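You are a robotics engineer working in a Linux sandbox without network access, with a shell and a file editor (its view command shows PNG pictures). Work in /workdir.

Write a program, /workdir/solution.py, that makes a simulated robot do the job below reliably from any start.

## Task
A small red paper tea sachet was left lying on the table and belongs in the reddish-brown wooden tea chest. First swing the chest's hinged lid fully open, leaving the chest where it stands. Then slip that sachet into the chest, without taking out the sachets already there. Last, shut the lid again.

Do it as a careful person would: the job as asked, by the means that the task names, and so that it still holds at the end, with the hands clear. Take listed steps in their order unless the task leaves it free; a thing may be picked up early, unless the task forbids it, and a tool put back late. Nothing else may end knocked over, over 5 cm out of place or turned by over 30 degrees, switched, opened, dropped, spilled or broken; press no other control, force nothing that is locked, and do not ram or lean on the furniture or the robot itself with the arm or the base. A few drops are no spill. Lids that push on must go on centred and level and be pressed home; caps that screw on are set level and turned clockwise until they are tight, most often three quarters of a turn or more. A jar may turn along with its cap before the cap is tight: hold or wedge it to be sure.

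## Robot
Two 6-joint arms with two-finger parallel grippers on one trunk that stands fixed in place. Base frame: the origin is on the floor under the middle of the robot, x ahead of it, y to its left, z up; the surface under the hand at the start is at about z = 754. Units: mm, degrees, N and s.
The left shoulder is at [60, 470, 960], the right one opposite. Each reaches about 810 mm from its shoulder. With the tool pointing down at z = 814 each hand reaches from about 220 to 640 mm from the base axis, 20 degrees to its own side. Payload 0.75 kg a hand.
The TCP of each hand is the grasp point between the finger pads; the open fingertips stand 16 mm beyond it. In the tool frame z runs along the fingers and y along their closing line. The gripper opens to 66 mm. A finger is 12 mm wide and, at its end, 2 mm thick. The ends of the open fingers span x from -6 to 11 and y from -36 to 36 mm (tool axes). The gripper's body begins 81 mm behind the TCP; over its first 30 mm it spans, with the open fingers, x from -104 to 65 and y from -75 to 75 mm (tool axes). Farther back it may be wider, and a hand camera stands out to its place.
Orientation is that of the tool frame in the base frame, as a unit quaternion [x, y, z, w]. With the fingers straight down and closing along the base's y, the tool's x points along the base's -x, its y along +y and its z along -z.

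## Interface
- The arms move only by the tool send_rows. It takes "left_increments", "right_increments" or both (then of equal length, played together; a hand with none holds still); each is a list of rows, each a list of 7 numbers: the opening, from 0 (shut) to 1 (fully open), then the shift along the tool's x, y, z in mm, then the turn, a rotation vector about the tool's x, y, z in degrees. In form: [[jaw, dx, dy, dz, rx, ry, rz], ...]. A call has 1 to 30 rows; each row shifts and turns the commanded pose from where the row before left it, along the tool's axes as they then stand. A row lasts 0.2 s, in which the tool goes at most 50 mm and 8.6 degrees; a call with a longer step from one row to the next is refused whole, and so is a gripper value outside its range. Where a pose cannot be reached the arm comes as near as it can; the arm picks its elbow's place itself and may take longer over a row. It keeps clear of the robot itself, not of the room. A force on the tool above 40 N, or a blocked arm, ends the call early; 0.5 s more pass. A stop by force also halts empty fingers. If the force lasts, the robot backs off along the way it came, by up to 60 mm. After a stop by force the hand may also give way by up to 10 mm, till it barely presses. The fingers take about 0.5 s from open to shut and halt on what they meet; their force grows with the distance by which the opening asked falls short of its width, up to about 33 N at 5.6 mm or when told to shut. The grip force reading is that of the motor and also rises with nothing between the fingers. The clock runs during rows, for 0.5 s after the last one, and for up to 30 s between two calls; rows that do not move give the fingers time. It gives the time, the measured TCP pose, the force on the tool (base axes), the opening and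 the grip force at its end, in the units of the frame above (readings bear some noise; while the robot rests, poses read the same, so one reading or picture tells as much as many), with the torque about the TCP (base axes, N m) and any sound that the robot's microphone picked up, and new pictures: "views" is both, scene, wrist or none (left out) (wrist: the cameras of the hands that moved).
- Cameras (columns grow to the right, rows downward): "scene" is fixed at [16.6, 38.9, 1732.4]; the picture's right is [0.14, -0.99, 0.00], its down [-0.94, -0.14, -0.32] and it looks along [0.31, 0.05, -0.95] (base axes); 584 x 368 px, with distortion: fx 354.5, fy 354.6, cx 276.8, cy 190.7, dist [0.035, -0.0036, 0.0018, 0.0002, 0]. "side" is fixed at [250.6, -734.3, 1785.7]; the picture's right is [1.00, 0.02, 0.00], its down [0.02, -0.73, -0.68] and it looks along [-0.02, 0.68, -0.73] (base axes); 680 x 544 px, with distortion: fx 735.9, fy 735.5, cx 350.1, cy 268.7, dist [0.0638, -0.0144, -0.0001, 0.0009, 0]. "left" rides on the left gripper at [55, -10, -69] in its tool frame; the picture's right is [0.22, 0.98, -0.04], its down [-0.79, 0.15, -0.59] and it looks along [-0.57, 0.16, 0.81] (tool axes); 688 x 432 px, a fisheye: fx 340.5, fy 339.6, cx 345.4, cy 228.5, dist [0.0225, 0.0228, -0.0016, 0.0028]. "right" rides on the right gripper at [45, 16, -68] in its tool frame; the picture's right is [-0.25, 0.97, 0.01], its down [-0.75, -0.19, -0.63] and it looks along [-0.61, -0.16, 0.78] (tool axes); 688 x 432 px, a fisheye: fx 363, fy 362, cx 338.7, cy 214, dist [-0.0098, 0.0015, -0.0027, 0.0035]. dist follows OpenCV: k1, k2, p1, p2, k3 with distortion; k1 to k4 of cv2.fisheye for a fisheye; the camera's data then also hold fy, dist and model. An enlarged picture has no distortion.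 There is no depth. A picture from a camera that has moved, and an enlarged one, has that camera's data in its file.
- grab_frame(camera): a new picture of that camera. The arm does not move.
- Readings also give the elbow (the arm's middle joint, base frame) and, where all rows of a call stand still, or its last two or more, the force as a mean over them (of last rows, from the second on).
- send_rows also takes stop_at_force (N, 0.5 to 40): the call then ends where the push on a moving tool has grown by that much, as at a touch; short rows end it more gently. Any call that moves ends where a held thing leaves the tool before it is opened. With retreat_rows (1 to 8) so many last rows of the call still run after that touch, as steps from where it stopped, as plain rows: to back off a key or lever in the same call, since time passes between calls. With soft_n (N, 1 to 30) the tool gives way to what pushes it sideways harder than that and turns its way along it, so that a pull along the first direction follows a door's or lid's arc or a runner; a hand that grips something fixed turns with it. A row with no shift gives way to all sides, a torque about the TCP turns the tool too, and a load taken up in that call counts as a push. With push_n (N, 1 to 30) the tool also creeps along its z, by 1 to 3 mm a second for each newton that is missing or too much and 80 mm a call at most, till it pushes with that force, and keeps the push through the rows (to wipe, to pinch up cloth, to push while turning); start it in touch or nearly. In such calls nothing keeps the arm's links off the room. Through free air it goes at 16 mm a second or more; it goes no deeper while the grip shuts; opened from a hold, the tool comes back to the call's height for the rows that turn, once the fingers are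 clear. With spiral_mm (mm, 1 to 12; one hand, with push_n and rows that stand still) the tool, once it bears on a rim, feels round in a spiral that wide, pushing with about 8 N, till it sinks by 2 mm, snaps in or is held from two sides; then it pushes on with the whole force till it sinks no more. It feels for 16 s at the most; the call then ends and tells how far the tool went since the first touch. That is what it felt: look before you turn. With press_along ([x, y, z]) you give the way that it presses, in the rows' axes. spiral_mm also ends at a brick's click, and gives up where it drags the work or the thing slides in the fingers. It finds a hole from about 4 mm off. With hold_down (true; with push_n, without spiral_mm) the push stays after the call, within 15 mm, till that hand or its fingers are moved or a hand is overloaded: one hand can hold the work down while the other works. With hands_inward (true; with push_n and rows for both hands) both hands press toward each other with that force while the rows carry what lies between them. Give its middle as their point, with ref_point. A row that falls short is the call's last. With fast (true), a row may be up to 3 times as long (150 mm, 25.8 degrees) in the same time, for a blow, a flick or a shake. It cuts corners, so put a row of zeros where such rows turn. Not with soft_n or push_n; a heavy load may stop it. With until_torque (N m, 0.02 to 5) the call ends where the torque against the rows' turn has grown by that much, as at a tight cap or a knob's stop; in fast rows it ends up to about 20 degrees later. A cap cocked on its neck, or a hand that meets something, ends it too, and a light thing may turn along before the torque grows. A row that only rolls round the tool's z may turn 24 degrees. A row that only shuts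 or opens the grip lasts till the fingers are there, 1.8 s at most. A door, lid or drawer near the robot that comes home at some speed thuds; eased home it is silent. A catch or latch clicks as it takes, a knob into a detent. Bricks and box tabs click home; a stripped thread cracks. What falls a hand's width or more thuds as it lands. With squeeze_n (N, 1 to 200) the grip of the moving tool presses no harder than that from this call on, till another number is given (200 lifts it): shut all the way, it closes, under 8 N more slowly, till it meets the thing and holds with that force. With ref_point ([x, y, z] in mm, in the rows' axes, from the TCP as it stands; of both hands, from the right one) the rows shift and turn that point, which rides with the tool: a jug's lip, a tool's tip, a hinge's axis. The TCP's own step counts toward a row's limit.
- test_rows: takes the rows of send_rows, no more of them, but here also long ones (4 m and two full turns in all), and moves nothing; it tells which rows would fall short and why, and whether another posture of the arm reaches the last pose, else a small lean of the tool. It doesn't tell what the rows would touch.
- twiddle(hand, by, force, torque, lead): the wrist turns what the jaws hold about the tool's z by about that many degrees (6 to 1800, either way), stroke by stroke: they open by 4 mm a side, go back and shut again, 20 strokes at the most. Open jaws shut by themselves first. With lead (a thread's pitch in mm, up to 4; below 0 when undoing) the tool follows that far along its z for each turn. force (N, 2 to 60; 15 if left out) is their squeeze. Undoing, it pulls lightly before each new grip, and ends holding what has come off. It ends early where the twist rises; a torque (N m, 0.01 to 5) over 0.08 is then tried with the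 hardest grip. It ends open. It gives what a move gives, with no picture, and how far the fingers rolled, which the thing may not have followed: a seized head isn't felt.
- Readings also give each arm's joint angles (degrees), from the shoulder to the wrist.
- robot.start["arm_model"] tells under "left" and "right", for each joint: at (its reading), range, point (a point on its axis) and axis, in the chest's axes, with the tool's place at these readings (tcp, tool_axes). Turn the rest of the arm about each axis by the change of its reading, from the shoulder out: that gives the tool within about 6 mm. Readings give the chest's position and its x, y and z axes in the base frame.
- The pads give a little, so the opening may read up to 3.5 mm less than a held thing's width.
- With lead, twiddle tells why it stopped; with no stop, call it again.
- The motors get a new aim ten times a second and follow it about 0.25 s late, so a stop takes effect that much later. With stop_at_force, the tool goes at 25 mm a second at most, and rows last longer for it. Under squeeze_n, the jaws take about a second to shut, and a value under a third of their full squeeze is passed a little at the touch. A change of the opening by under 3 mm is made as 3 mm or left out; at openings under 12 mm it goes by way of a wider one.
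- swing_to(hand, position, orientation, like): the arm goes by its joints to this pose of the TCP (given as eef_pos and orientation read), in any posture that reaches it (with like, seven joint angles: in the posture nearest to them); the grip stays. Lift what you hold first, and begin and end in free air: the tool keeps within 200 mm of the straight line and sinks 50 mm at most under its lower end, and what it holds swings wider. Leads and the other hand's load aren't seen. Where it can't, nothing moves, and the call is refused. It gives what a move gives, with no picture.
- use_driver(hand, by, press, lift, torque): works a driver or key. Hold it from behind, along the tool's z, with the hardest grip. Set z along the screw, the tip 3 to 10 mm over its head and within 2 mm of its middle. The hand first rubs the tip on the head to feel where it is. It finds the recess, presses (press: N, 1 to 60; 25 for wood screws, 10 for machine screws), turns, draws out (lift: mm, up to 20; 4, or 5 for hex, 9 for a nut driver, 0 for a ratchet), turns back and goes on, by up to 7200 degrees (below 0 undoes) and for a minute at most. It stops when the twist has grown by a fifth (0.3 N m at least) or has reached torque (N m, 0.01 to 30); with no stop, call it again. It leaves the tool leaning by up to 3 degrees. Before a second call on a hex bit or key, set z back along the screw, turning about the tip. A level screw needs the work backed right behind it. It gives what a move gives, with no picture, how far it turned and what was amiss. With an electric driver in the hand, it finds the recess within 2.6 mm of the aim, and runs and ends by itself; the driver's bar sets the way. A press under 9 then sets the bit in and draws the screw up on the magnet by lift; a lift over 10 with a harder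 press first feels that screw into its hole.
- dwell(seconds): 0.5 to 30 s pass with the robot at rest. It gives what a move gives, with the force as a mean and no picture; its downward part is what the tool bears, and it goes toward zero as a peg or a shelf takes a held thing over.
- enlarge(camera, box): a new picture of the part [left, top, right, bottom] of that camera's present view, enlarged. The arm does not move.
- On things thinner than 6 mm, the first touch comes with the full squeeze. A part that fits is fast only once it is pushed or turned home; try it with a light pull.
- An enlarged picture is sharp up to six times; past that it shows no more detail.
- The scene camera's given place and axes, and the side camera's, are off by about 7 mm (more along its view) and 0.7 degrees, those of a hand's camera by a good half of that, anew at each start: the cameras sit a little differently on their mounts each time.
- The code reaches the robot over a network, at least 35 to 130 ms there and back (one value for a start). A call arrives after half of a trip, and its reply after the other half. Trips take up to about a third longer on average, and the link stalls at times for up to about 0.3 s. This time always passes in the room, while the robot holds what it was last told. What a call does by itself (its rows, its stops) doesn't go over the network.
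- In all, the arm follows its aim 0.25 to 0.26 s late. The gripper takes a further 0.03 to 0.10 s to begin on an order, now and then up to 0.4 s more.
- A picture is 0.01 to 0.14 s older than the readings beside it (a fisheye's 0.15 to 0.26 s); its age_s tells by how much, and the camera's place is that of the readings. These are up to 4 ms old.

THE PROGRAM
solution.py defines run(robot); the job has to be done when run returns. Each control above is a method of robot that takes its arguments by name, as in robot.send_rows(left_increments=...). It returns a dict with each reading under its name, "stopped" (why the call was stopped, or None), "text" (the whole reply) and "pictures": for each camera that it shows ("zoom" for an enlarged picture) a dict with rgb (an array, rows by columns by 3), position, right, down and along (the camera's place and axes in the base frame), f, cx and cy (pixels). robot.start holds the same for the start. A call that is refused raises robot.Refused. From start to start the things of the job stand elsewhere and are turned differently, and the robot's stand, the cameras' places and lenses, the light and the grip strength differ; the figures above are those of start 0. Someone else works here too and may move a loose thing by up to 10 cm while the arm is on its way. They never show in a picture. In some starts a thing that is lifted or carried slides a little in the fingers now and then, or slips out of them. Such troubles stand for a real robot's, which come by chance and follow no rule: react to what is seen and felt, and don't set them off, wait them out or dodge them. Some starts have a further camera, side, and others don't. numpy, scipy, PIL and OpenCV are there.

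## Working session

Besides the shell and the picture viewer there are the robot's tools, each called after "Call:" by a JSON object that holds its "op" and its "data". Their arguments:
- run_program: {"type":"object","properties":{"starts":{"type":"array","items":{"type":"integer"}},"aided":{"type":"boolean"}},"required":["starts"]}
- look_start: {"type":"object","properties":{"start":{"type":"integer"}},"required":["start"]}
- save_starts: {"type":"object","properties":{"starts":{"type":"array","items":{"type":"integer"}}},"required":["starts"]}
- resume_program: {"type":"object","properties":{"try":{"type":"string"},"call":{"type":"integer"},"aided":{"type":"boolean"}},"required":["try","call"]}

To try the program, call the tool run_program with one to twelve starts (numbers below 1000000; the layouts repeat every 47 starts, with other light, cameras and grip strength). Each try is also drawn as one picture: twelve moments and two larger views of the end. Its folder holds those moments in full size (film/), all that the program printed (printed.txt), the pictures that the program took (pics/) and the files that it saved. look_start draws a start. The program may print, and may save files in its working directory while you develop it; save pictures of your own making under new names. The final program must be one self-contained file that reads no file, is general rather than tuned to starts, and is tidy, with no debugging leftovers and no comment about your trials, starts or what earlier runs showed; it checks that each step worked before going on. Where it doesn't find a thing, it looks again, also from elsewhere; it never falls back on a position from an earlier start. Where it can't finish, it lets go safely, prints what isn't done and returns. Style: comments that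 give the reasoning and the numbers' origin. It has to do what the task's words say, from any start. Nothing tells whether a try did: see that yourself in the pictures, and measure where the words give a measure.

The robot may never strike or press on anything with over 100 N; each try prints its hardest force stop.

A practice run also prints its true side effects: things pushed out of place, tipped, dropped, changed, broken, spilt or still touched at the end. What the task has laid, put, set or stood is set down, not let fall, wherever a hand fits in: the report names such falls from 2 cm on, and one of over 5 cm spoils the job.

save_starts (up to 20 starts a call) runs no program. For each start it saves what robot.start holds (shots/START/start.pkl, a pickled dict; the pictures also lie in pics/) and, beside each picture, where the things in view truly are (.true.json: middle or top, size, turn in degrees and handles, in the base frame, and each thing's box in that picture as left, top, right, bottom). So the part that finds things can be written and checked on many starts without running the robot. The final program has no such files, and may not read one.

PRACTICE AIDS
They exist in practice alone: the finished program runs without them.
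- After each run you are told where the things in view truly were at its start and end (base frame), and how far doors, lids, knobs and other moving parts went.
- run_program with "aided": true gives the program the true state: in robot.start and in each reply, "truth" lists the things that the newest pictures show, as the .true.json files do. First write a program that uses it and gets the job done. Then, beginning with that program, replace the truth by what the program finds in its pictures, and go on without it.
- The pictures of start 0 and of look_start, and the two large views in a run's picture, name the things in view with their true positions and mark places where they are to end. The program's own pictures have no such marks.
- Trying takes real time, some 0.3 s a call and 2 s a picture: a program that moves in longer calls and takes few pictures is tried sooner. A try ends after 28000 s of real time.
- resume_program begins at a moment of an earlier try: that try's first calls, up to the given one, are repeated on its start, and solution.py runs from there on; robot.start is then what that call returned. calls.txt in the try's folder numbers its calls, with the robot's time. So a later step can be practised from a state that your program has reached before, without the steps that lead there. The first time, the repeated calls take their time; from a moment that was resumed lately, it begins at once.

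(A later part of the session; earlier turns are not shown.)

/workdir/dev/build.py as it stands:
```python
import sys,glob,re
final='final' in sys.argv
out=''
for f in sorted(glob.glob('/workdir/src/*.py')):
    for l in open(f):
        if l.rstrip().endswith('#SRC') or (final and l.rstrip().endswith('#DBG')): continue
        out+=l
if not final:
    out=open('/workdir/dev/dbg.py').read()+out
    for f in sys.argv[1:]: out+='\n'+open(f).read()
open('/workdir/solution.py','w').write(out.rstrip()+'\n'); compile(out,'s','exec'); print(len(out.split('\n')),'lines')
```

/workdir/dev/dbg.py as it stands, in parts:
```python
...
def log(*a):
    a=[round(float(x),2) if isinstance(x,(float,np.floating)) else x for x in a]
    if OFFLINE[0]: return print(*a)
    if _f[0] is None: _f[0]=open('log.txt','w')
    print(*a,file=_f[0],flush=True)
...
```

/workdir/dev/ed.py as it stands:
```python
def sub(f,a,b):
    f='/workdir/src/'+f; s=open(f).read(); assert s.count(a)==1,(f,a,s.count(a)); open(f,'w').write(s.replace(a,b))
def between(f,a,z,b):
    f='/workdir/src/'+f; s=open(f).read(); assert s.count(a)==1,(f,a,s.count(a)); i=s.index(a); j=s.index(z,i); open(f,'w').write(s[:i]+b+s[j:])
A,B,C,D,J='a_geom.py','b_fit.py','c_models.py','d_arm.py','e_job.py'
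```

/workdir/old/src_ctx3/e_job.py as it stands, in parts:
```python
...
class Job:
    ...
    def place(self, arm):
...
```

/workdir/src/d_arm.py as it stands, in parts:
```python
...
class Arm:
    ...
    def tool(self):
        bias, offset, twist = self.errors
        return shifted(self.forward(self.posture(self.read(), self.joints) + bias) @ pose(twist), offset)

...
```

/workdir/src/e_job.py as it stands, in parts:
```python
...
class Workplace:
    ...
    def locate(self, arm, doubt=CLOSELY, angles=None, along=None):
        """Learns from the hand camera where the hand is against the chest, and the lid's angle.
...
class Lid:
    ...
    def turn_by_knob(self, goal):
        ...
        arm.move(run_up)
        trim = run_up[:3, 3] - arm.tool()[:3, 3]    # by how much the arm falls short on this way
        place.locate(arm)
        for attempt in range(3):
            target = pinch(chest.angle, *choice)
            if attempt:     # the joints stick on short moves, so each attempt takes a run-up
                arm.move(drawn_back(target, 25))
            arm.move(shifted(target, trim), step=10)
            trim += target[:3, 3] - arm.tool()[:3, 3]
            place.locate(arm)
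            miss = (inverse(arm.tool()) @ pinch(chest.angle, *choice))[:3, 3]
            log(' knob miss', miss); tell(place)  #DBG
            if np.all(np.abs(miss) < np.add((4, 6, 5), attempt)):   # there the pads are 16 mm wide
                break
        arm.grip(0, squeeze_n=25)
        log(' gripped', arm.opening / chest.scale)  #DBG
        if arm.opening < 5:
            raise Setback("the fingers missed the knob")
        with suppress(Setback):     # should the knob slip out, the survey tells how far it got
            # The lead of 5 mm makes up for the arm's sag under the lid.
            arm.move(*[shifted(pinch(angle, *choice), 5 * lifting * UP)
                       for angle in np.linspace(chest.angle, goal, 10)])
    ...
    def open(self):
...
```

```bash
cd /workdir && sed -n 420,650p src/e_job.py
```

```text
    def in_slot(self, held, slope):
        """The tool pose that leans the held sachet on the divider like the others, as deep as
        the fingers allow: they are too wide for the compartment and stay 5 mm above its walls."""
        chest, R = self.place.chest, rot("y", -slope)
        rise = Sachet.SIZE[0] / 2 - (Chest.DIVIDER[2] - Chest.FLOOR) / R[2, 0]
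        middle = Chest.DIVIDER + (0, self.slot, 0) + R @ (rise, 0, 5)
        T = pose(chest.T[:3, :3] @ R, chest.world(middle)) @ inverse(held.T)
        lack = max(50 - chest.own(apply(T, TIP))[2], 2)
        return shifted(T, chest.T[:3, :3] @ R[:, 0] * lack * chest.scale / R[2, 0])

    def plan_pick(self, sachet):
        """The same arm must also reach the compartment, holding the sachet as it took it."""
        @lru_cache
        def room_at_slot(arm, lean):
            held = Sachet(inverse(astride(sachet, 0, lean, 1, 0, -3, 12)) @ sachet.T, sachet.scale)
            return max(min(arm.ease(T), above_table(T)) for T in (self.in_slot(held, s) for s in self.SLOPES))

        def room(arm, *choice):
            poses = [astride(sachet, *choice, *stage) for stage in ((10, -6), (0, 11), (0, 11, 12))]
            return min(self.room(arm, poses + [shifted(poses[0], 100 * UP)], JAWS),
                       2 * room_at_slot(arm, choice[1]) + 5)

        return self.place.best_plan(self.place.arms, product((0, 180), (-20, -10, 0, 10), (-1, 1)), room,
                                    lambda flip, lean, side: abs(lean) / 6)

    @staticmethod
    def come_down(arm, sachet, hover, T, jaw):
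        """Sets the fingers down at T, steering by the sachet. They are sent too deep, so that
        stopping short proves a touch; the result is how much higher than T that was."""
        for stop, doubt in ((hover, ROUGHLY), (shifted(T, 22 * UP), CLOSELY)):
            arm.approach(stop, jaw=jaw)
            tool, share = arm.sight_sachet(arm.look(), sachet, *doubt)
            log('  sight sachet', tool[:3, 3] - arm.tool()[:3, 3], to_rotvec(arm.tool()[:3, :3].T @ tool[:3, :3]), 'share', share)  #DBG
            if share < 0.6:
                raise Setback("the sachet is no longer where it was")
            arm.learn(tool)
        for depth in (4, 8):
            arm.move(shifted(T, -depth * UP), step=6)
            high = arm.tool()[2, 3] - T[2, 3]
            if high > 1.5 - depth:
                return high
        raise Setback("the fingers met nothing where they came down")

    def slide(self, sachet, bare):
        """Where the open hand would not fit round the sachet, the fingertips press on top of it and
        slide it to the nearest place where it will: straight, or round the chest's corner. Tells
        whether there was such a way."""
        chest, spread = self.place.chest, 24

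        def cost(course):
            # It should come no nearer to the table's edge or to other things, and end well clear.
            clear = bare(sachet.centre + course)
            lack = max(min(clear[0], self.BARE) - clear.min(), 0) + max(self.BARE + 12 - clear[-1], 0)
            return np.linalg.norm(np.diff(course, axis=0), axis=1).sum() + 10 * lack

        @lru_cache(None)
        def room_after(*shift):
            return self.plan_pick(Sachet(shifted(sachet.T, shift), sachet.scale))[0]

        courses = [np.r_[np.linspace((0, 0, 0), bend, 8, endpoint=False), np.linspace(bend, (x, y, 0), 9)]
                   @ chest.T[:3, :3].T for x in range(-100, 161, 20) for y in range(-260, 261, 20)
                   for bend in ((x / 2, y / 2, 0), (x, 0, 0), (0, y, 0), (x / 4, y, 0))]
        outline = apply(sachet.T, sachet.outline_from(sachet.centre + 500 * UP)[::6, 0] * sachet.scale)
        gap = min(chest.distance(outline).min() - 1, 5)
        for wanted, course in product((11, 6), sorted(courses, key=cost)):
            if ((sachet.centre + course[-1])[0] < PLATFORM[1][0] + 60
                    or chest.distance(outline + course[:, None]).min() < gap
                    or room_after(*course[-1]) < wanted):
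                continue

            def way(yaw, pitch):
                corner = TIP + (5 * np.sign(pitch), 0, 0)
                T = placing(downward(yaw, pitch), corner, sachet.centre + sachet.half * UP)
                return [drawn_back(T, 100)] + [shifted(T, shift) for shift in course[::4]]

            room, arm, choice = self.place.best_plan(
                self.place.arms, product(range(-150, 181, 30), (0, 15, -15, -30)),
                lambda arm, *c: self.room(arm, way(*c), spread), lambda yaw, pitch: abs(pitch) / 10)
            if room > 3:
                log('plan slide', arm.name, room, choice, course[8], course[-1], cost(course))  #DBG
                hover, *poses = way(*choice)
                high = self.come_down(arm, sachet, hover, poses[0], spread)
                log(' down', high); tell(self.place)  #DBG
                arm.move(*[shifted(T, (high - 3) * UP) for T in poses[1:]], step=8)
                arm.move(shifted(arm.tool(), 30 * UP))
                log(' slid'); tell(self.place)  #DBG
                return True
        return False

    def pick(self, sachet, arm, choice):
        """The jaws may be only a millimetre wider than the sachet. So one finger is set down
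        beside it and keeps nudging it along while the hand rolls upright: the other finger then
        comes down just beyond the far edge."""
        def hand(*stage):
            return astride(sachet, *choice, *stage)

        high = self.come_down(arm, sachet, shifted(hand(10, -6), 100 * UP), hand(10, -6), JAWS)
        arm.move(*[shifted(hand(9 - k, 2 + k), high * UP) for k in np.linspace(0, 9, 8)], step=3)
        # Held off its middle, it later reaches down to the compartment's floor.
        arm.move(shifted(hand(0, 11, 14), (high - 1.5) * UP), step=4)
        log(' astride', high, arm.tool()[2, 3] - hand(0, 11)[2, 3] - high)  #DBG
        if arm.tool()[2, 3] - hand(0, 11)[2, 3] - high > 3.5:
            raise Setback("a finger came down on the sachet")
        arm.grip(0, squeeze_n=self.SQUEEZE)
        centred = hand(0, sachet.half[1] - JAWS / 2, 11)
        arm.held = Sachet(inverse(centred) @ sachet.T @ pose(rot("z", choice[0])), sachet.scale)
        self.picked_at = arm.tool()
        arm.move(shifted(arm.tool(), 18 * UP), step=8)
        arm.check_held()

    def take_up(self):
        """Picks the sachet up, after sliding it clear if need be; gives the arm that has it."""
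        for slides_left in (3, 2, 1, 0):
            sachet, view = self.find()
            bare = self.bare_table(sachet, view)
            room, arm, choice = self.plan_pick(sachet)
            log('plan pick', arm.name, room, choice, bare(sachet.centre))  #DBG
            lies_clear = room >= 6 and bare(sachet.centre) > self.BARE
            if lies_clear or not slides_left or not self.slide(sachet, bare):
                break
        if room < -3:
            raise Setback("no hand can get round the sachet")
        self.pick(sachet, arm, choice)
        return arm

    def put_in(self, arm):
        """Carries it low to the compartment, looking on the way how it sits in the fingers."""
        place, chest = self.place, self.place.chest

        def in_front(y, turn):
            return placing(downward(chest.yaw + turn, 25), TIP, chest.world((-125, y - turn, 130)))

        def way(slope, long_way, aside, turn):
            target, lookout = self.in_slot(arm.held, slope), in_front(aside * self.slot, turn)
            raised = shifted(arm.tool(), (lookout[2, 3] - arm.tool()[2, 3]) * UP)
            # It goes round the chest's corner, so that it would land on the table if it slipped.
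            out = shifted(raised, min(nudge(raised, lookout)[:3] @ chest.T[:3, 0], 0) * chest.T[:3, 0])
            return (raised, out, *carrying(out, lookout, long_way),
                    in_front(self.slot, turn), shifted(target, 65 * UP), target)

        def cost(slope, long_way, aside, turn):
            # From the middle the camera sees both ends of the base past the sachet, which fixes
            # the hand three times as well. Over the compartment it sees only the lid.
            return self.SLOPES.index(slope) / 2 + long_way + 5 * aside + abs(turn) / 20

        slopes = [s for s in self.SLOPES if above_table(self.in_slot(arm.held, s)) > 0] or [min(self.SLOPES)]
        choices = product(slopes, (False, True), (0, 0.5, 1), (0, -25, 25))
        choice = place.best_way(arm, choices, way, cost, JAWS)
        poses = way(*choice)
        # The lid alone tells the place along the hinge well, but not the distance from it.
        for leg, doubt, along in ((poses[:-3], ROUGHLY, None), (poses[-3:-1], CLOSELY, chest.T[:3, 1])):
            arm.move(*leg)
            arm.check_held()
            place.locate(arm, doubt, [Chest.OPEN], along)
        target = self.in_slot(arm.held, choice[0])
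        arm.move(shifted(target, 45 * UP), target, step=8)
        log(' placed', arm.tool()[:3, 3] - target[:3, 3])  #DBG
        arm.check_held()
        log(' lowest', chest.own(apply(arm.tool(), arm.held.corners()))[:, 2].min())  #DBG
        # It is let go only once its lower edge is within 2 cm of the compartment's floor.
        if chest.own(apply(arm.tool(), arm.held.corners()))[:, 2].min() > Chest.FLOOR + 19:
            raise Setback("the sachet caught on the compartment's edge")
        arm.held = None
        arm.grip(JAWS)
        # Upward too, lest the sagging fingers drag the chest by its dividers.
        arm.move(shifted(drawn_back(arm.tool(), 25), 12 * UP), step=8)
        arm.move(shifted(drawn_back(arm.tool(), 30), 60 * UP))

    def stow(self):
        self.put_in(next((arm for arm in self.place.arms if arm.holds()), None) or self.take_up())

    def put_back(self):
        """Lays a sachet that could not be stowed down where it was taken up."""
        for arm in self.place.arms:
            if arm.holds():
                arm.swing(arm.aloft(self.picked_at))
                arm.move(shifted(self.picked_at, 100 * UP), self.picked_at, step=15)
                arm.held = None
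                arm.grip(JAWS)


# ------------------------------------------------------------------- the job

def withdraw(place):
    """Lets go of the knob and backs the hands out the way their fingers point. A hand that has
    the sachet only rises clear of the chest, so that the sachet stays low."""
    for arm in place.arms:
        try:
            if arm.holds():
                arm.move(shifted(arm.tool(), max(TABLE_Z + 140 - arm.tool()[2, 3], 0) * UP), strict=False)
            elif not arm.parked:
                if arm.jaw == 0 and arm.opening > 3:
                    arm.grip(min(arm.opening + 25, JAWS))
                arm.move(shifted(drawn_back(arm.tool(), 70), 15 * UP), strict=False)
                arm.park()
        except (Setback, place.robot.Refused) as trouble:
            print(f"The {arm.name} hand could not withdraw: {trouble}")


def achieve(place, name, act, is_done, tries=6):
    """Looks, acts and looks again, till the pictures show the step done or the tries are spent."""
    for place.setbacks in range(tries + 1):
        try:
            if not any(arm.holds() for arm in place.arms):
                place.find_chest()
                if is_done():
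                    return True
            if place.setbacks < tries:
                act()
        except (Setback, place.robot.Refused) as trouble:
            print(f"Setback while trying to {name}: {trouble}")
            log('SETBACK', trouble)  #DBG
            withdraw(place)
    return False


def run(robot):
    place = Workplace(robot)
    lid, stowing = Lid(place), Stowing(place)
    steps = [("open the lid", lid.open, lid.is_open),
             ("put the sachet into the chest", stowing.stow, stowing.is_done),
             ("shut the lid", lid.shut, lid.is_shut)]
    for number, step in enumerate(steps):
        if not achieve(place, *step):
            with suppress(Setback, robot.Refused):
                stowing.put_back()
            withdraw(place)
            print("Not done:", "; ".join(name for name, _, _ in steps[number:]))
            return
    print("Done: the sachet is in the chest and the lid is shut.")
```

```bash
cd /workdir && cat src/d_arm.py; cat dev/knobs.py; cat dev/sm
```

```text
from c_models import *  #SRC
# ---------------------------------------------------------------------- arms

class Setback(Exception):
    """A step did not go as planned; the hands withdraw and the step is planned anew."""


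def downward(yaw, pitch=0.0):
    """The tool pointing down with its camera looking along yaw, then swung forward by pitch."""
    return rot("z", yaw) @ rot("y", 180 - pitch)


def placing(R, tool_point, place):
    """The tool pose that puts a point of the tool frame at a place."""
    return pose(R, place - R @ tool_point)


def drawn_back(T, distance):
    return T @ pose(position=(0, 0, -distance))


class Arm:
    """One arm. Its methods take true poses, in the frame in which the things were found. How
    the readings differ from those is learnt from the pictures of the hand camera."""

    # Links and joint ranges as arm_model gives them (its third joint does not move).
    UPPER, CRANK, FORE, HAND = 305.9, 11.31, 300.0, 199.75
    LOW, HIGH = np.array([-175, -104, 2, -175, -105, -175]), np.array([175, 70, 178, 175, 126, 175])

    def __init__(self, robot, name):
        self.robot, self.name, self.reply = robot, name, robot.start
        self.side = 1 if name == "left" else -1
        self.shoulder = np.add(robot.start["chest position"], (60, 470 * self.side, 0))
        self.command, self.jaw = self.read(), min(self.opening, JAWS)
        self.way = np.zeros(6)          # which way each joint last turned, -1 to 1
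        # A Kalman filter's state and covariance: the offsets of the six joints, which add up to
        # the stated 2 to 6 degrees, and the shift that the fixed camera's error gives all things.
        self.estimate, self.covariance = np.zeros(9), np.diag([1, 1, 1.5, 2, 2, 2, 15, 15, 15]) ** 2
        self.errors = np.zeros(6), np.zeros(3), np.eye(3)   # in use: of joints, position, tool axes
        self.camera, self.camera_share = None, 0.0
        self.parked = False
        self.held = None                # the sachet between the fingers, in the tool frame

    @property
    def opening(self):
        return self.reply[self.name + "_opening"]

    @property
    def joints(self):
        return np.delete(self.reply[self.name + "_joint angles"], 2)

    def read(self):
        return pose(Rotation.from_quat(self.reply[self.name + "_orientation"]).as_matrix(),
                    self.reply[self.name + "_eef_pos"])

    def tool(self):
        bias, offset, twist = self.errors
        return shifted(self.forward(self.posture(self.read(), self.joints) + bias) @ pose(twist), offset)

    def joints_for(self, T, near=None):
        """The joint readings at which the tool truly is at T."""
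        bias, offset, twist = self.errors
        return self.posture(shifted(T @ pose(twist.T), -offset), near) - bias

    def learn(self, T):
        """Takes T as where the tool truly is. The joints' offsets carry over to other postures;
        what they leave unexplained is kept as well, but holds only nearby."""
        q = self.posture(self.read(), self.joints)
        H = np.column_stack([nudge(self.forward(q), self.forward(q + d)) for d in np.eye(6)] + [np.eye(6, 3)])
        news, P = nudge(self.forward(q), T) - H @ self.estimate, self.covariance
        spread = H @ P @ H.T + np.diag([3, 3, 3, 1, 1, 1]) ** 2
        spread *= max(1, news @ np.linalg.solve(spread, news) / 12)     # an odd look counts for less
        gain = P @ H.T @ np.linalg.inv(spread)
        self.estimate, self.covariance = self.estimate + gain @ news, P - gain @ H @ P
        expected = self.forward(q + self.estimate[:6])
        self.errors = self.estimate[:6], T[:3, 3] - expected[:3, 3], expected[:3, :3].T @ T[:3, :3]

    def holds(self):
        """Whether the sachet is still there. The pads give by up to 3.5 mm and its width is
        known to a few more, but fingers that have lost it shut much further."""
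        if self.held and not 2 * self.held.half[1] - 9 < self.opening:
            self.held = None
        return self.held is not None

    # ---- kinematics

    def forward(self, q):
        base = rot("z", -self.side * q[0])
        fore = base @ rot("y", q[1] + q[2])
        R = fore @ rot("z", -self.side * q[3]) @ rot("y", q[4]) @ rot("z", -self.side * q[5])
        return pose(R, self.shoulder + self.UPPER * (base @ rot("y", q[1] + self.CRANK))[:, 2]
                    + self.FORE * fore[:, 2] + self.HAND * R[:, 2])

    def wrist(self, T):
        return T[:3, 3] - self.HAND * T[:3, 2] - self.shoulder

    def posture(self, T, near=None):
        """Joint angles for T, elbow up; of the wrist's two ways, the one nearer to `near`."""
        w = self.wrist(T)
        d = np.linalg.norm(w)
        lean, above, below = np.degrees(np.arccos(np.clip(
            [w[2] / d, (self.UPPER ** 2 + d * d - self.FORE ** 2) / (2 * self.UPPER * d),
             (self.FORE ** 2 + d * d - self.UPPER ** 2) / (2 * self.FORE * d)], -1, 1)))
        R = (rot("z", heading(w)) @ rot("y", lean + below)).T @ T[:3, :3]
        roll = 0 if near is None else -self.side * near[3]
        roll += wrap(heading(R[:, 2]) - roll, 180)
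        R = rot("z", -roll) @ R
        return np.array([-self.side * heading(w), lean - above - self.CRANK, above + below + self.CRANK,
                         -self.side * roll, heading(R[[2, 0], 2]), -self.side * heading(R[1, [1, 0]])])

    def ease(self, T, opening=JAWS, near=None):
        """How much room the arm has at T, in mm or degrees, whichever limit is nearest: reach,
        joint ranges, a straight wrist (where its two roll joints whirl) or the robot's plate.
        The last 20 mm of reach are left out: there friction alone reads as a 40 N force."""
        q, spare = self.joints_for(T, near), (3, 3, 3, 8, 3, 12)
        return min((586 - np.linalg.norm(self.wrist(T) - self.errors[1])) / 2,
                   *(q - self.LOW - spare), *(self.HIGH - spare - q), abs(q[4]) - 5,
                   box_distance(apply(self.forward(q), hand_outline(opening)), *PLATFORM).min())

    def ease_along(self, poses, opening):
        """The least ease on a way through the poses, with the wrist winding on as it really will.
        The approach to the first pose may be tighter, since it need not be exact."""
        at, q = (poses[0], None) if self.parked else (self.tool(), self.joints)
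        least = np.inf
        for target in poses:
            steps = poses_between(at, target, 60, 10)
            for T in steps:
                q = self.joints_for(T, q)
                least = min(least, self.ease(T, opening, q) + 5 * (target is poses[0] and T is not steps[-1]))
            at = target
        return least

    def aloft(self, T):
        """T raised so far that a swing, which may sink by 50 mm, clears the open lid, and drawn
        toward the shoulder till it is within reach."""
        T = shifted(T, max(0, TABLE_Z + 290 - T[2, 3]) * UP)
        inward = -unit(self.wrist(T) * (1, 1, 0))
        nearer = [shifted(T, inward * far) for far in range(0, 181, 20)]
        return max(nearer, key=lambda T: min(self.ease(T), 10))

    # ---- moving

    def _leading(self, q):
        """The command under which the joints come to rest at q. Friction makes each trail by an
        amount that depends on which way it turns (measured from the joint readings; the
        shoulder's grows with its lever)."""
        lever = np.hypot(*self.wrist(self.forward(q))[:2])
        rising = np.array([0.17, -0.1, 0.25, 0.1, 0.25, 0.2])
        falling = np.array([-0.14, -lever / 190, -0.85, -0.45, -0.35, -0.12])
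        return self.forward(q + falling + (rising - falling) * (self.way + 1) / 2)

    def _send(self, rows, strict=True, **options):
        """A stop is a setback; so is falling short, if strict."""
        for first in range(0, len(rows), 30):
            options[self.name + "_increments"] = rows[first:first + 30]
            self.reply = self.robot.send_rows(**options)
            (self.reply["stopped"] or "out of reach" in self.reply["text"]) and log('STOP', self.reply["stopped"], [l for l in self.reply["text"].split("\n") if not l.startswith(("left_", "right_", "chest"))])  #DBG
            # In both cases the robot goes on from where it got to.
            if self.reply["stopped"]:
                self.command = self.read()
                raise Setback(self.reply["stopped"])
            if "out of reach" in self.reply["text"]:
                self.command = self._leading(self.posture(self.read(), self.joints))
                if strict:
                    raise Setback("the arm fell short")
                return

    def move(self, *targets, step=25, jaw=None, strict=True):
        """Through the targets in straight lines, at most `step` mm a row."""
        self.jaw, self.parked = self.jaw if jaw is None else float(jaw), False
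        at, q, rows = self.tool(), self.posture(self.read(), self.joints), []
        for target in targets:
            for T in poses_between(at, target, step):
                before, q = q, self.joints_for(T, q)
                self.way = np.clip(self.way + wrap(q - before) / 0.15, -1, 1)
                for command in poses_between(self.command, self._leading(q), 48, 8.4):  # a row's limits
                    row, self.command = inverse(self.command) @ command, command
                    rows.append([self.jaw / JAWS, *row[:3, 3].tolist(), *to_rotvec(row[:3, :3]).tolist()])
            at = target
        self._send(rows, strict)
        log('  move', self.name[0], self.reply['clock'], at[:3, 3], 'err', self.tool()[:3, 3] - at[:3, 3], to_rotvec(at[:3, :3].T @ self.tool()[:3, :3]), 'F', self.reply[self.name + '_wrist_force'], 'op', self.opening, 'q', self.joints.round())  #DBG

    def grip(self, opening, **options):
        self.jaw = float(opening)
        self._send([[self.jaw / JAWS, 0, 0, 0, 0, 0, 0]] * 3, **options)
        log('  grip', self.reply['clock'], opening, options, self.opening, self.reply[self.name + '_grasp_force'])  #DBG

    def swing(self, T):
        """By the joints, through free air, so that the wrist never winds up against a stop."""
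        self.errors = self.estimate[:6], self.estimate[6:], np.eye(3)
        q = self.joints_for(T)
        T = self.forward(q)
        self.reply = self.robot.swing_to(hand=self.name, position=T[:3, 3].tolist(),
                                         orientation=Rotation.from_matrix(T[:3, :3]).as_quat().tolist(),
                                         like=np.insert(q, 2, 0).tolist())
        self.command, self.parked = self.read() if self.reply["stopped"] else T, False
        log('  swing', self.name[0], self.reply['clock'], T[:3, 3], self.read()[:3, 3] - T[:3, 3], self.joints.round(), self.reply["stopped"])  #DBG
        if self.reply["stopped"]:
            raise Setback(self.reply["stopped"])

    def approach(self, first, *rest, jaw):
        """A move that need not be exact. A parked arm first swings to above the first pose."""
        if self.parked:
            self.swing(self.aloft(first))
        self.move(first, *rest, jaw=jaw, strict=False)

    def park(self):
        """Up and to its own side, out of the way of the other arm and of the fixed cameras."""
        if not self.parked:
            self.move(self.aloft(self.tool()), step=40, strict=False)
            self.swing(pose(downward(0), (270, 450 * self.side, 1080)))
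            self.parked = True

    # ---- seeing

    def look(self):
        """A picture of the hand camera, posed where that camera truly is. Its mount is some
        3 mm off the given place; the fingers, which it always shows, tell by how much."""
        self.reply = self.robot.dwell(seconds=0.5)      # pictures are up to 0.26 s old
        view = View(self.robot.grab_frame(camera=self.name)["pictures"][self.name])
        if self.camera_share < 0.8:
            given, fingers = inverse(self.read()) @ view.pose, finger_ticks(self.opening)
            x, share = Edges(view).fit(lambda x: apply(inverse(nudged(given, x)), fingers),
                                       np.zeros(6), [4, 4, 4, 0.4, 0.4, 0.4])
            log('  camera', self.name, x, share)  #DBG
            if share >= self.camera_share:
                self.camera, self.camera_share = nudged(given, x * (share > 0.5)), share
        view.pose = self.tool() @ self.camera
        return view

    def mask(self, view, held=None):
        """1 where the fingers, or a held sachet, hide the scene. The fisheye bends the fingers,
        so they are drawn in short pieces."""
        pieces = [finger_outline(self.opening, side, (back, back + 8))
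                  for side in (-1, 1) for back in range(0, 80, 8)]
        if held:
            pieces.append(apply(held.T, level_grid(np.zeros(3), 1, 0.5).reshape(-1, 3) * (held.half + 1)))
        mask = np.zeros(view.rgb.shape[:2], np.float32)
        for piece in pieces:
            pixels = np.clip(view.lens(apply(inverse(self.camera), piece)), -3000, 3000)
            cv2.fillConvexPoly(mask, cv2.convexHull(pixels.astype(np.int32)), 1)
        return cv2.dilate(mask, np.ones((7, 7)))

    def sight_chest(self, view, chest, angles, shift, turn):
        """Where the tool truly is, judged by the chest in its picture; the lid's angle; and the
        share borne out. The fit starts from each of the angles; shift and turn say how far off
        the tool may be."""
        edges, tool, found = Edges(view), self.tool(), []
        keep(self, view, chest, angles, shift, turn)  #DBG
        edges.hidden = self.mask(view, self.held)
        for angle in angles:
            # A lid that stands at its stop is a landmark itself.
            sigma = np.array([shift] * 3 + [turn] * 3 + [0.01 if angle >= Chest.OPEN else 2.0])
            x = mean = np.r_[np.zeros(6), angle]
            for search in (True, False):    # the second round knows better which edges are hidden
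                shape = chest.with_lid_at(x[6]).edges_from((nudged(tool, x) @ self.camera)[:3, 3])

                def model(x):
                    return apply(inverse(nudged(tool, x) @ self.camera) @ chest.T, shape(x[6]) * chest.scale)

                x = edges.fit(model, mean, sigma)[0] if search else edges.refine(model, x, mean, sigma)
            possible = -5 < x[6] < Chest.OPEN + 4
            worth = possible, edges.evidence(model, x) - 2 * np.sum((x / sigma)[:6] ** 2)
            found.append((worth, nudged(tool, x), x[6], edges.share(model, x) * possible))
            found[-1] += (model(x),)  #DBG
        best = max(found, key=lambda f: f[0]); show('chest', edges, best[4]); found = [best[:4]]  #DBG
        return max(found, key=lambda f: f[0])[1:]

    def sight_sachet(self, view, sachet, shift, turn):
        """Where the tool truly is, judged by the lying sachet, and the share borne out."""
        edges, tool = red_edges(view, sachet), self.tool()
        edges.hidden = self.mask(view)
        shape = apply(sachet.T, sachet.outline_from(view.pose[:3, 3]) * sachet.scale)
        x, share = edges.fit(lambda x: apply(inverse(nudged(tool, x) @ self.camera), shape),
                             np.zeros(6), [shift] * 3 + [turn] * 3)
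        show('sachet', edges, apply(inverse(nudged(tool, x) @ self.camera), shape))  #DBG
        return nudged(tool, x), share

    def check_held(self):
        """Checks that the sachet is in the fingers, and learns how it sits there now. The pads
        leave it free to slide along itself and to swing about the closing line, but little else.
        Close by, glare may bleach it, so edges of any colour count."""
        view = self.look()
        if not self.holds():
            raise Setback("the sachet is not in the fingers")
        edges, held = Edges(view), self.held
        edges.hidden = self.mask(view)
        pinch = pose(held.T[:3, :3], TIP - held.half * UP)
        shape = held.outline_from(self.camera[:3, 3]) * held.scale

        def moved(x):
            return pinch @ nudged(np.eye(4), x) @ inverse(pinch) @ held.T

        def model(x):
            return apply(inverse(self.camera) @ moved(x), shape)

        x, share = edges.fit(model, np.zeros(6), [5, 1, 1.2, 1.5, 7, 1.5])
        show('held', edges, model(x))  #DBG
        log(' HELD', moved(x)[:3, 3], x, edges.share(model, 0 * x), share, self.opening); tell(self)  #DBG
        if share > max(0.6, edges.share(model, 0 * x) + 0.15):
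            self.held = Sachet(moved(x), held.scale)


import sys,glob,re
for r in sys.argv[1:]:
  for d in sorted(glob.glob('/workdir/runs/%03d_start*'%int(r))):
    on=0;o=[]
    for l in open(d+'/log.txt'):
        l=re.sub(r'\[ +','[',re.sub(' +',' ',l.strip()))
        f=lambda s:'('+','.join('%.0f'%float(x) for x in re.findall(r'-?[\d.]+',s.split(']')[0]))+')'
        if l.startswith('plan turn_by_knob'): on=1; o=[l.split(' ',4)[4]]
        elif on and l.startswith('sight chest'): o.append('s'+f(l[12:]))
        elif on and l.startswith('move'): e=f(l.split('err')[1])
        elif l.startswith('knob miss'): o.append('err'+e+' MISS'+f(l[9:]))
        elif on and l.startswith(('gripped','SETBACK')):
            on=0
            if len(o)>5: print(d.split('/')[-1],*o,l[:12])
#!/usr/bin/env python3
import sys,glob,re
for d in sorted(glob.glob('/workdir/runs/%03d_start%s'%(int(sys.argv[1]),sys.argv[2] if sys.argv[2:] else '*')),key=lambda d:int(d.split('start')[1])):
    o=[];T='';sh=[];ss=[];cam=[];t=''
    for l in open(d+'/log.txt'):
        l=re.sub(r'\[ +','[',re.sub(' +',' ',l.strip())); w=l.split()
        if not w: continue
        if w[0]=='survey': o.append('<%.0f>'%float(w[1]))
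        elif w[0]=='chest': o.append('%s%.0f'%(w[1][:2].upper(),float(w[-2]))+('(%s)'%w[-1] if float(w[-1])<.7 else ''))
        elif w[0]=='sachet' and (float(w[-1])<.85 or w[1]!='scene'): o.append('sa:%s(%s)'%(w[1],w[-1]))
        elif w[:2]==['knob','miss']: o.append('k')
        elif w[0]=='gripped': o.append('g%.0f'%float(w[1]))
        elif w[0]=='SETBACK': o.append('!!'+l[8:70]+'!!')
        elif w[0]=='STOP': m=re.search(r'row \d+: [^;]*; short by [0-9.]+',l); o.append('STOP('+(m.group(0) if m else l[5:60])+')')
        elif w[0]=='HELD': o.append('H%.0f'%(100*float(w[-2])))
        elif w[0]=='slid': o.append('slid')
        elif w[:2]==['plan','pick']: o.append('pick:%s%.0f'%(w[2][0],float(w[3])))
        elif w[0]=='astride': o.append('a%.1f'%float(w[2]))
        elif w[0]=='lowest': o.append('low%.0f'%float(w[1]))
        elif w[0]=='stowed':
            v=sorted(map(float,re.findall(r'[\d.]+',l)))
            if v[-1]: o.append('in%.0f/%.0f'%(v[-1],v[-2]))
        elif w[0]=='TRUTH': T=l[18:]
        elif w[:2]==['sight','chest']: sh.append(float(w[-1]))
        elif w[:2]==['sight','sachet']: ss.append(float(w[-1]))
        elif w[0]=='camera': cam.append(w[1][0]+w[-1][1:])
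        elif w[0]=='move': t=w[2]
    print(d.split('start')[1]+':',*o,'| sh',min(sh+[1]),min(ss+[1]),*cam[:4],'t',t.split('.')[0],T)
```

```bash
cd /workdir && cat > dev/knobs2.py <<'E'
import sys,glob,re
for r in sys.argv[1:]:
  for d in sorted(glob.glob('/workdir/runs/%03d_start*'%int(r)),key=lambda d:int(d.split('start')[1])):
    on=0;o=[]
    for l in open(d+'/log.txt'):
        l=re.sub(r'\[ +','[',re.sub(' +',' ',l.strip()))
        f=lambda s:'('+','.join('%.0f'%float(x) for x in re.findall(r'-?[\d.]+',s.split(']')[0]))+')'
        if l.startswith('plan turn_by_knob'): on=1; o=[l.split(' ',4)[4]]
        elif on and l.startswith('sight chest'): o.append('s'+f(l[12:])+'%.0f'%float(l.split('angle')[1].split()[0]))
        elif l.startswith('knob miss'): o.append('M'+f(l[9:]))
        elif on and l.startswith(('gripped','SETBACK')):
            on=0
            print(d.split('start')[-1],*o,l[8:12])
E
python3 dev/knobs2.py 24 25 | sed 's/-0\([,)]\)/0\1/g'
```

```text
49 (0, 30) s(-1,1,2)-0 s(0,2,1)-0 s(-1,0,0)-0 M(-2,2,2) 13.2
49 (0, 75) s(-4,-6,-2)92 s(-2,1,0)92 s(0,-1,0)92 M(1,2,-1) 11.2
51 (0, 30) s(-3,-1,-3)15 s(0,-1,0)15 s(-2,0,0)15 M(-2,0,1) 13.5
51 (0, 75) s(-5,-2,0)92 s(-3,-1,-2)92 s(-1,0,0)92 M(-1,0,-1) 12.9
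61 (0, 30) s(0,0,0)17 s(0,0,0)18 s(-3,0,0)17 M(0,0,2) 13.1
61 (0, 75) s(-1,4,-4)92 s(-1,0,0)92 s(4,0,2)92 M(2,0,-3) 10.9
62 (0, 30) s(0,0,1)14 s(1,-1,0)14 s(-1,0,0)14 M(1,1,1) 13.4
62 (0, 75) s(-1,1,-2)93 s(-4,3,0)92 s(0,-4,0)92 M(-2,3,0) 11.3
64 (0, 30) s(0,0,0)-0 s(0,0,-1)-0 s(0,0,0)-0 M(0,0,-2) 10.6
64 (0, 65) s(2,-6,-6)95 the 
64 (0, 65) s(-7,-6,-9)92 s(-1,4,6)92 s(10,0,2)92 M(7,-1,-9) s(-3,0,-1)91 M(-1,0,1) 10.9
67 (0, 30) s(0,-1,2)0 s(0,0,3)-0 s(-1,-1,1)-0 M(1,3,-1) 13.7
67 (0, 75) s(-1,4,0)92 s(1,-4,-1)92 s(-2,0,-1)92 M(-1,1,0) 11.2
69 (0, 30) s(-1,0,-2)12 s(-1,0,-1)12 s(-2,-1,-1)12 M(-1,1,2) 13.3
69 (0, 75) s(-6,-2,-2)92 s(-1,0,0)92 s(0,-1,0)92 M(-3,1,0) 11.2
71 (0, 30) s(0,0,-1)-0 s(0,0,0)-0 s(0,0,0)-0 M(2,3,-1) 11.4
71 (0, 75) s(-3,-4,-1)93 s(0,-1,-2)92 s(-1,0,0)92 M(0,0,0) 10.6
75 (0, 30) s(1,-1,-1)12 s(1,0,-1)12 s(-2,0,0)12 M(0,3,2) 12.8
75 (0, 65) s(2,-6,-6)94 the 
75 (0, 65) s(-4,1,-7)92 s(0,-1,-1)92 s(-1,0,1)92 M(0,0,0) 10.3
77 (0, 30) s(0,0,2)0 s(0,0,2)-0 s(-1,1,1)-0 M(1,1,0) 13.4
77 (0, 75) s(-1,0,-5)92 s(0,-1,-1)92 s(-1,0,-1)92 M(0,0,1) 13.2
78 (0, 30) s(-1,1,1)9 s(0,1,1)10 s(1,1,2)10 M(0,-2,-2) 12.9
78 (0, 75) s(-6,-8,-3)92 s(-1,2,0)92 s(-4,6,-1)93 M(-2,-4,1) 10.9
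79 (0, 30) s(4,1,1)-0 s(2,0,2)-0 s(0,0,0)-0 M(0,0,0) 10.9
79 (0, 65) s(1,3,-6)96 the 
79 (0, 65) s(1,0,1)92 s(-1,3,0)92 s(-3,-1,1)92 M(0,0,0) 10.9
56 (-45, 20) s(-2,-1,-5)15 s(2,0,4)16 s(-11,0,12)18 M(-9,3,12) s(-10,0,0)18 M(-11,-4,4) s(-7,2,0)18 M(-6,-2,8) 12.4
56 (30, 85) s(-4,-3,-5)92 s(-1,3,2)92 s(3,0,2)92 M(6,3,-6) s(-1,1,0)92 M(1,0,2) 13.2
68 (0, 50) s(-18,-2,-12)14 s(3,3,4)14 s(-3,-1,1)14 M(-3,-3,3) 13.1
68 (30, 85) s(0,-4,0)92 s(-2,-2,0)92 s(3,0,1)92 M(3,4,-2) 10.5
70 (0, 30) s(3,0,3)-0 s(0,0,1)-0 s(0,0,0)-0 M(1,3,1) 13.5
70 (0, 75) s(-7,-5,0)92 s(-6,3,-3)92 s(0,0,1)92 M(0,0,0) 11.2
80 (0, 30) s(-3,-1,-4)7 s(0,-1,0)7 s(0,0,0)7 M(1,2,-1) 13.1
80 (0, 75) s(-7,-4,-2)92 s(0,1,1)92 s(-4,-3,0)92 M(-2,3,4) 11.2
81 (0, 30) s(0,-1,1)-0 s(-1,-1,1)-0 s(0,-1,1)-0 M(0,1,0) 13.2
81 (0, 65) s(-7,-2,-5)92 s(-4,3,1)92 s(3,-5,0)92 M(-1,5,-4) 10.9
83 (0, 30) s(-1,3,-1)16 s(-5,-2,-1)16 s(0,0,1)16 M(1,3,2) 13.1
83 (0, 65) s(-4,3,-6)92 s(0,-2,-1)92 s(-3,-1,-1)92 M(-2,1,2) 10.6
84 (0, 30) s(-1,-1,1)-0 s(0,0,2)-0 s(-1,0,0)-0 M(0,-1,0) 13.1
84 (0, 75) s(-8,-8,-4)92 s(-2,4,-1)92 s(0,0,0)92 M(0,1,0) 12.8
85 (0, 30) s(0,0,0)13 s(-2,-2,-3)12 s(-3,-2,0)12 M(-3,0,-2) 12.9
85 (0, 75) s(-11,-4,-3)92 s(-6,0,-1)92 s(2,0,1)92 M(-1,0,-2) 11.2
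86 (0, 30) s(1,1,0)-0 s(1,0,0)-0 s(0,0,0)-0 M(2,0,0) 12.5
86 (0, 75) s(-5,0,-7)92 s(-1,-2,-2)92 s(0,0,0)92 M(-1,0,-2) 10.2
88 (0, 30) s(0,1,0)14 s(1,-1,2)15 s(-3,-1,-1)14 M(-2,1,0) 12.7
88 (0, 75) s(-3,0,-4)92 s(3,2,1)92 s(0,-4,0)92 M(-1,5,-1) 11.2
```

```bash
cd /workdir && grep -h SETBACK runs/024_start*/log.txt runs/025_start*/log.txt | sort | uniq -c; cd dev && python3 - <<'E'
from ed import *
sub(J,'''            trim += target[:3, 3] - arm.tool()[:3, 3]
            place.locate(arm)
''','''            trim += target[:3, 3] - arm.tool()[:3, 3]
            # On a low lid little but the knob is in view from here, and its glare may pass for its
            # outline. On an upright one the look helps, but only once, so that no error adds up.
            if not (lifting or attempt):
                place.locate(arm)
''')
E
cd .. && python3 dev/build.py
```

```text
      1 SETBACK stopped in row 2 (left hand): the force on the tool passed its limit at 40 N (the readings are from after the stop); the commanded pose is now the measured one
      3 SETBACK the hand camera does not show the chest where it was
      3 SETBACK the sachet is no longer where it was
1523 lines
```

Call:
{"op": "run_program", "data": {"starts": [9,56,103,150,13,19,44,64], "aided": true}}

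```text
start 9: the program ran to its end; ended at 249 s after 231 calls; force stops 0; side effects: none; picture: runs/026_start9/film.png
truly, at the start (base frame, mm): tea chest lid middle [602.0, 63.0, 840.0], turned to 15.4 degrees (shut 0.0, open 92.0); tea sachet middle [437.0, -25.0, 749.0], turned -112.0 degrees; napkin middle [315.0, -335.0, 747.0], its own corners [[364.0, -241.0, 747.0], [364.0, -242.0, 748.0], [355.0, -430.0, 747.0], [358.0, -430.0, 747.0]], 52% lying open; fork middle [410.0, -287.0, 752.0], turned -78.0 degrees; tea sachet middle [551.0, 12.0, 783.0], turned -76.0 degrees; tea sachet middle [533.0, 83.0, 783.0], turned -76.0 degrees; tea sachet middle [514.0, 156.0, 783.0], turned -76.0 degrees
truly, at the end (base frame, mm): tea chest lid middle [591.0, 61.0, 820.0], turned to -0.0 degrees (shut 0.0, open 92.0); tea sachet middle [579.0, -58.0, 775.0], turned 104.0 degrees; napkin middle [315.0, -335.0, 747.0], its own corners [[364.0, -241.0, 747.0], [364.0, -242.0, 748.0], [355.0, -430.0, 747.0], [358.0, -430.0, 747.0]], 52% lying open; fork middle [410.0, -287.0, 752.0], turned -78.0 degrees; bread plate middle [572.0, -359.0, 757.0], turned 72.0 degrees
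truly, parts that move: tea chest lid turns from 0 (shut) to 92 (open) degrees: 15.4 at the start, -0 to 92 on the way, -0 at the end
Setback while trying to shut the lid: the hand camera does not show the chest where it was
Done: the sachet is in the chest and the lid is shut.

start 56: the program ran to its end; ended at 218 s after 191 calls; force stops 0; side effects: none; picture: runs/026_start56/film.png
truly, at the start (base frame, mm): tea chest lid middle [602.0, 63.0, 840.0], turned to 15.4 degrees (shut 0.0, open 92.0); tea sachet middle [437.0, -25.0, 749.0], turned -112.0 degrees; tea sachet middle [514.0, 156.0, 783.0], turned -76.0 degrees; tea sachet middle [520.0, 158.0, 784.0], turned -76.0 degrees; tea sachet middle [526.0, 159.0, 784.0], turned -76.0 degrees; tea sachet middle [532.0, 160.0, 784.0], turned -76.0 degrees; tea sachet middle [533.0, 83.0, 783.0], turned -76.0 degrees; tea sachet middle [538.0, 163.0, 784.0], turned -76.0 degrees; tea sachet middle [551.0, 12.0, 783.0], turned -76.0 degrees; tea sachet middle [544.0, 163.0, 784.0], turned -76.0 degrees; fork middle [410.0, -287.0, 752.0], turned -78.0 degrees; napkin middle [315.0, -335.0, 747.0], its own corners [[364.0, -241.0, 747.0], [364.0, -242.0, 748.0], [355.0, -430.0, 747.0], [358.0, -430.0, 747.0]], 52% lying open
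truly, at the end (base frame, mm): tea chest lid middle [588.0, 63.0, 820.0], turned to -0.0 degrees (shut 0.0, open 92.0); tea sachet middle [581.0, -59.0, 774.0], turned 107.0 degrees; napkin middle [315.0, -335.0, 747.0], its own corners [[364.0, -241.0, 747.0], [364.0, -242.0, 748.0], [355.0, -430.0, 747.0], [358.0, -430.0, 747.0]], 52% lying open; fork middle [410.0, -287.0, 752.0], turned -78.0 degrees; bread plate middle [572.0, -359.0, 757.0], turned 72.0 degrees
truly, parts that move: tea chest lid turns from 0 (shut) to 92 (open) degrees: 15.4 at the start, -0 to 92 on the way, -0 at the end
Done: the sachet is in the chest and the lid is shut.

start 103: the program ran to its end; ended at 195 s after 176 calls; force stops 0; side effects: none; picture: runs/026_start103/film.png
truly, at the start (base frame, mm): tea chest lid middle [602.0, 63.0, 840.0], turned to 15.4 degrees (shut 0.0, open 92.0); tea sachet middle [437.0, -25.0, 749.0], turned -112.0 degrees; tea sachet middle [514.0, 156.0, 783.0], turned -76.0 degrees; tea sachet middle [551.0, 12.0, 783.0], turned -76.0 degrees; tea sachet middle [533.0, 83.0, 783.0], turned -76.0 degrees; fork middle [410.0, -287.0, 752.0], turned -78.0 degrees; napkin middle [315.0, -335.0, 747.0], its own corners [[364.0, -241.0, 747.0], [364.0, -242.0, 748.0], [355.0, -430.0, 747.0], [358.0, -430.0, 747.0]], 52% lying open
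truly, at the end (base frame, mm): tea chest lid middle [600.0, 60.0, 820.0], turned to -0.0 degrees (shut 0.0, open 92.0); tea sachet middle [584.0, -59.0, 775.0], turned 102.0 degrees; napkin middle [315.0, -335.0, 747.0], its own corners [[364.0, -241.0, 747.0], [364.0, -242.0, 748.0], [355.0, -430.0, 747.0], [358.0, -430.0, 747.0]], 52% lying open; fork middle [410.0, -287.0, 752.0], turned -78.0 degrees
truly, parts that move: tea chest lid turns from 0 (shut) to 92 (open) degrees: 15.4 at the start, -0 to 92 on the way, -0 at the end
Done: the sachet is in the chest and the lid is shut.

start 150: the program ran to its end; ended at 132 s after 111 calls; force stops 0; side effects: none; picture: runs/026_start150/film.png
truly, at the start (base frame, mm): tea chest lid middle [602.0, 63.0, 840.0], turned to 15.4 degrees (shut 0.0, open 92.0); tea sachet middle [437.0, -25.0, 749.0], turned -112.0 degrees; tea sachet middle [514.0, 156.0, 783.0], turned -76.0 degrees; tea sachet middle [533.0, 83.0, 783.0], turned -76.0 degrees; tea sachet middle [551.0, 12.0, 783.0], turned -76.0 degrees; fork middle [410.0, -287.0, 752.0], turned -78.0 degrees; napkin middle [315.0, -335.0, 747.0], its own corners [[364.0, -241.0, 747.0], [364.0, -242.0, 748.0], [355.0, -430.0, 747.0], [358.0, -430.0, 747.0]], 52% lying open
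truly, at the end (base frame, mm): tea chest lid middle [701.0, 87.0, 872.0], turned to 92.0 degrees (shut 0.0, open 92.0); tea sachet middle [436.0, -17.0, 749.0], turned -112.0 degrees; tea chest top [594.0, 59.0, 752.0], turned -76.0 degrees; napkin middle [315.0, -335.0, 747.0], its own corners [[364.0, -241.0, 747.0], [364.0, -242.0, 748.0], [355.0, -430.0, 747.0], [358.0, -430.0, 747.0]], 52% lying open; fork middle [410.0, -287.0, 752.0], turned -78.0 degrees
truly, parts that move: tea chest lid turns from 0 (shut) to 92 (open) degrees: 15.4 at the start, 15.4 to 92 on the way, 92 at the end
Setback while trying to put the sachet into the chest: the arm fell short
Setback while trying to put the sachet into the chest: the arm fell short
Setback while trying to put the sachet into the chest: the arm fell short
Setback while trying to put the sachet into the chest: the arm fell short
Setback while trying to put the sachet into the chest: the arm fell short
Setback while trying to put the sachet into the chest: the arm fell short
Not done: put the sachet into the chest; shut the lid

start 13: the program ran to its end; ended at 209 s after 191 calls; force stops 0; side effects: none; picture: runs/026_start13/film.png
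truly, at the start (base frame, mm): tea chest lid middle [523.0, -3.0, 827.0], turned to 6.2 degrees (shut 0.0, open 92.0); tea sachet middle [352.0, -177.0, 750.0], turned -106.0 degrees; tea sachet middle [479.0, 44.0, 783.0], turned -103.0 degrees; tea sachet middle [462.0, -25.0, 783.0], turned -103.0 degrees; tea sachet middle [496.0, 115.0, 783.0], turned -103.0 degrees; tea chest middle [520.0, -3.0, 770.0], turned -103.0 degrees; napkin middle [255.0, -394.0, 748.0], its own corners [[306.0, -300.0, 748.0], [305.0, -301.0, 749.0], [294.0, -489.0, 749.0], [296.0, -489.0, 748.0]], 52% lying open; fork middle [413.0, -425.0, 754.0], turned -47.0 degrees
truly, at the end (base frame, mm): tea chest lid middle [518.0, -5.0, 819.0], turned to -0.0 degrees (shut 0.0, open 92.0); tea sachet middle [453.0, -101.0, 774.0], turned 76.0 degrees; napkin middle [255.0, -394.0, 748.0], its own corners [[306.0, -300.0, 748.0], [305.0, -301.0, 749.0], [294.0, -489.0, 749.0], [296.0, -489.0, 748.0]], 52% lying open; fork middle [413.0, -425.0, 754.0], turned -47.0 degrees; bread plate middle [543.0, -340.0, 758.0], turned 112.0 degrees
truly, parts that move: tea chest lid turns from 0 (shut) to 92 (open) degrees: 6.2 at the start, -0 to 92 on the way, -0 at the end
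Setback while trying to put the sachet into the chest: the sachet is no longer where it was
Done: the sachet is in the chest and the lid is shut.

start 19: the program ran to its end; ended at 197 s after 178 calls; force stops 0; side effects: none; picture: runs/026_start19/film.png
truly, at the start (base frame, mm): tea chest lid middle [562.0, 80.0, 826.0], turned to -0.0 degrees (shut 0.0, open 92.0); tea sachet middle [438.0, -73.0, 753.0], turned 89.0 degrees; tea chest middle [562.0, 80.0, 774.0], turned -79.0 degrees; napkin middle [307.0, -289.0, 751.0], its own corners [[357.0, -195.0, 751.0], [356.0, -196.0, 752.0], [347.0, -385.0, 752.0], [349.0, -384.0, 751.0]], 52% lying open; fork middle [432.0, -316.0, 757.0], turned -52.0 degrees
truly, at the end (base frame, mm): tea chest lid middle [582.0, 73.0, 826.0], turned to -0.0 degrees (shut 0.0, open 92.0); tea sachet middle [554.0, -46.0, 779.0], turned -83.0 degrees; napkin middle [307.0, -289.0, 751.0], its own corners [[357.0, -195.0, 751.0], [356.0, -196.0, 752.0], [347.0, -385.0, 752.0], [349.0, -384.0, 751.0]], 52% lying open; fork middle [432.0, -316.0, 757.0], turned -52.0 degrees
truly, parts that move: tea chest lid turns from 0 (shut) to 92 (open) degrees: -0 at the start, -0 to 92 on the way, -0 at the end
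Done: the sachet is in the chest and the lid is shut.

start 44: the program ran to its end; ended at 218 s after 189 calls; force stops 0; side effects: none; picture: runs/026_start44/film.png
truly, at the start (base frame, mm): tea chest lid middle [467.0, 215.0, 823.0], turned to -0.0 degrees (shut 0.0, open 92.0); tea sachet middle [298.0, -23.0, 756.0], turned 23.0 degrees; tea chest middle [467.0, 215.0, 776.0], turned -83.0 degrees; napkin middle [259.0, -297.0, 755.0], its own corners [[306.0, -202.0, 754.0], [305.0, -202.0, 756.0], [302.0, -391.0, 755.0], [305.0, -391.0, 754.0]], 52% lying open; fork middle [415.0, -279.0, 760.0], turned -124.0 degrees
truly, at the end (base frame, mm): tea chest lid middle [469.0, 211.0, 823.0], turned to -0.0 degrees (shut 0.0, open 92.0); tea sachet middle [447.0, 99.0, 780.0], turned 99.0 degrees; napkin middle [259.0, -297.0, 755.0], its own corners [[306.0, -202.0, 754.0], [305.0, -202.0, 756.0], [302.0, -391.0, 755.0], [305.0, -391.0, 754.0]], 52% lying open; fork middle [415.0, -279.0, 760.0], turned -124.0 degrees; bread plate middle [518.0, -345.0, 764.0], turned 89.0 degrees; tea chest middle [470.0, 211.0, 776.0], turned -81.0 degrees
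truly, parts that move: tea chest lid turns from 0 (shut) to 92 (open) degrees: -0 at the start, -0 to 92 on the way, -0 at the end
Setback while trying to put the sachet into the chest: the sachet is no longer where it was
Done: the sachet is in the chest and the lid is shut.

start 64: the program ran to its end; ended at 207 s after 190 calls; force stops 0; side effects: none; picture: runs/026_start64/film.png
truly, at the start (base frame, mm): tea chest lid middle [474.0, 217.0, 817.0], turned to -0.0 degrees (shut 0.0, open 92.0); tea sachet middle [253.0, 76.0, 750.0], turned 56.0 degrees; tea chest middle [474.0, 217.0, 769.0], turned -93.0 degrees; napkin middle [241.0, -316.0, 748.0], its own corners [[295.0, -224.0, 748.0], [294.0, -225.0, 749.0], [276.0, -413.0, 749.0], [278.0, -413.0, 748.0]], 52% lying open
truly, at the end (base frame, mm): tea chest lid middle [472.0, 215.0, 817.0], turned to -0.0 degrees (shut 0.0, open 92.0); tea sachet middle [431.0, 110.0, 774.0], turned 89.0 degrees; napkin middle [241.0, -316.0, 748.0], its own corners [[295.0, -224.0, 748.0], [294.0, -225.0, 749.0], [276.0, -413.0, 749.0], [278.0, -413.0, 748.0]], 52% lying open; fork middle [373.0, -314.0, 754.0], turned -82.0 degrees; tea chest middle [473.0, 215.0, 769.0], turned -91.0 degrees; bread plate middle [536.0, -290.0, 758.0], turned 63.0 degrees
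truly, parts that move: tea chest lid turns from 0 (shut) to 92 (open) degrees: -0 at the start, -0 to 92 on the way, -0 at the end
Setback while trying to put the sachet into the chest: the sachet is no longer where it was
Done: the sachet is in the chest and the lid is shut.
```

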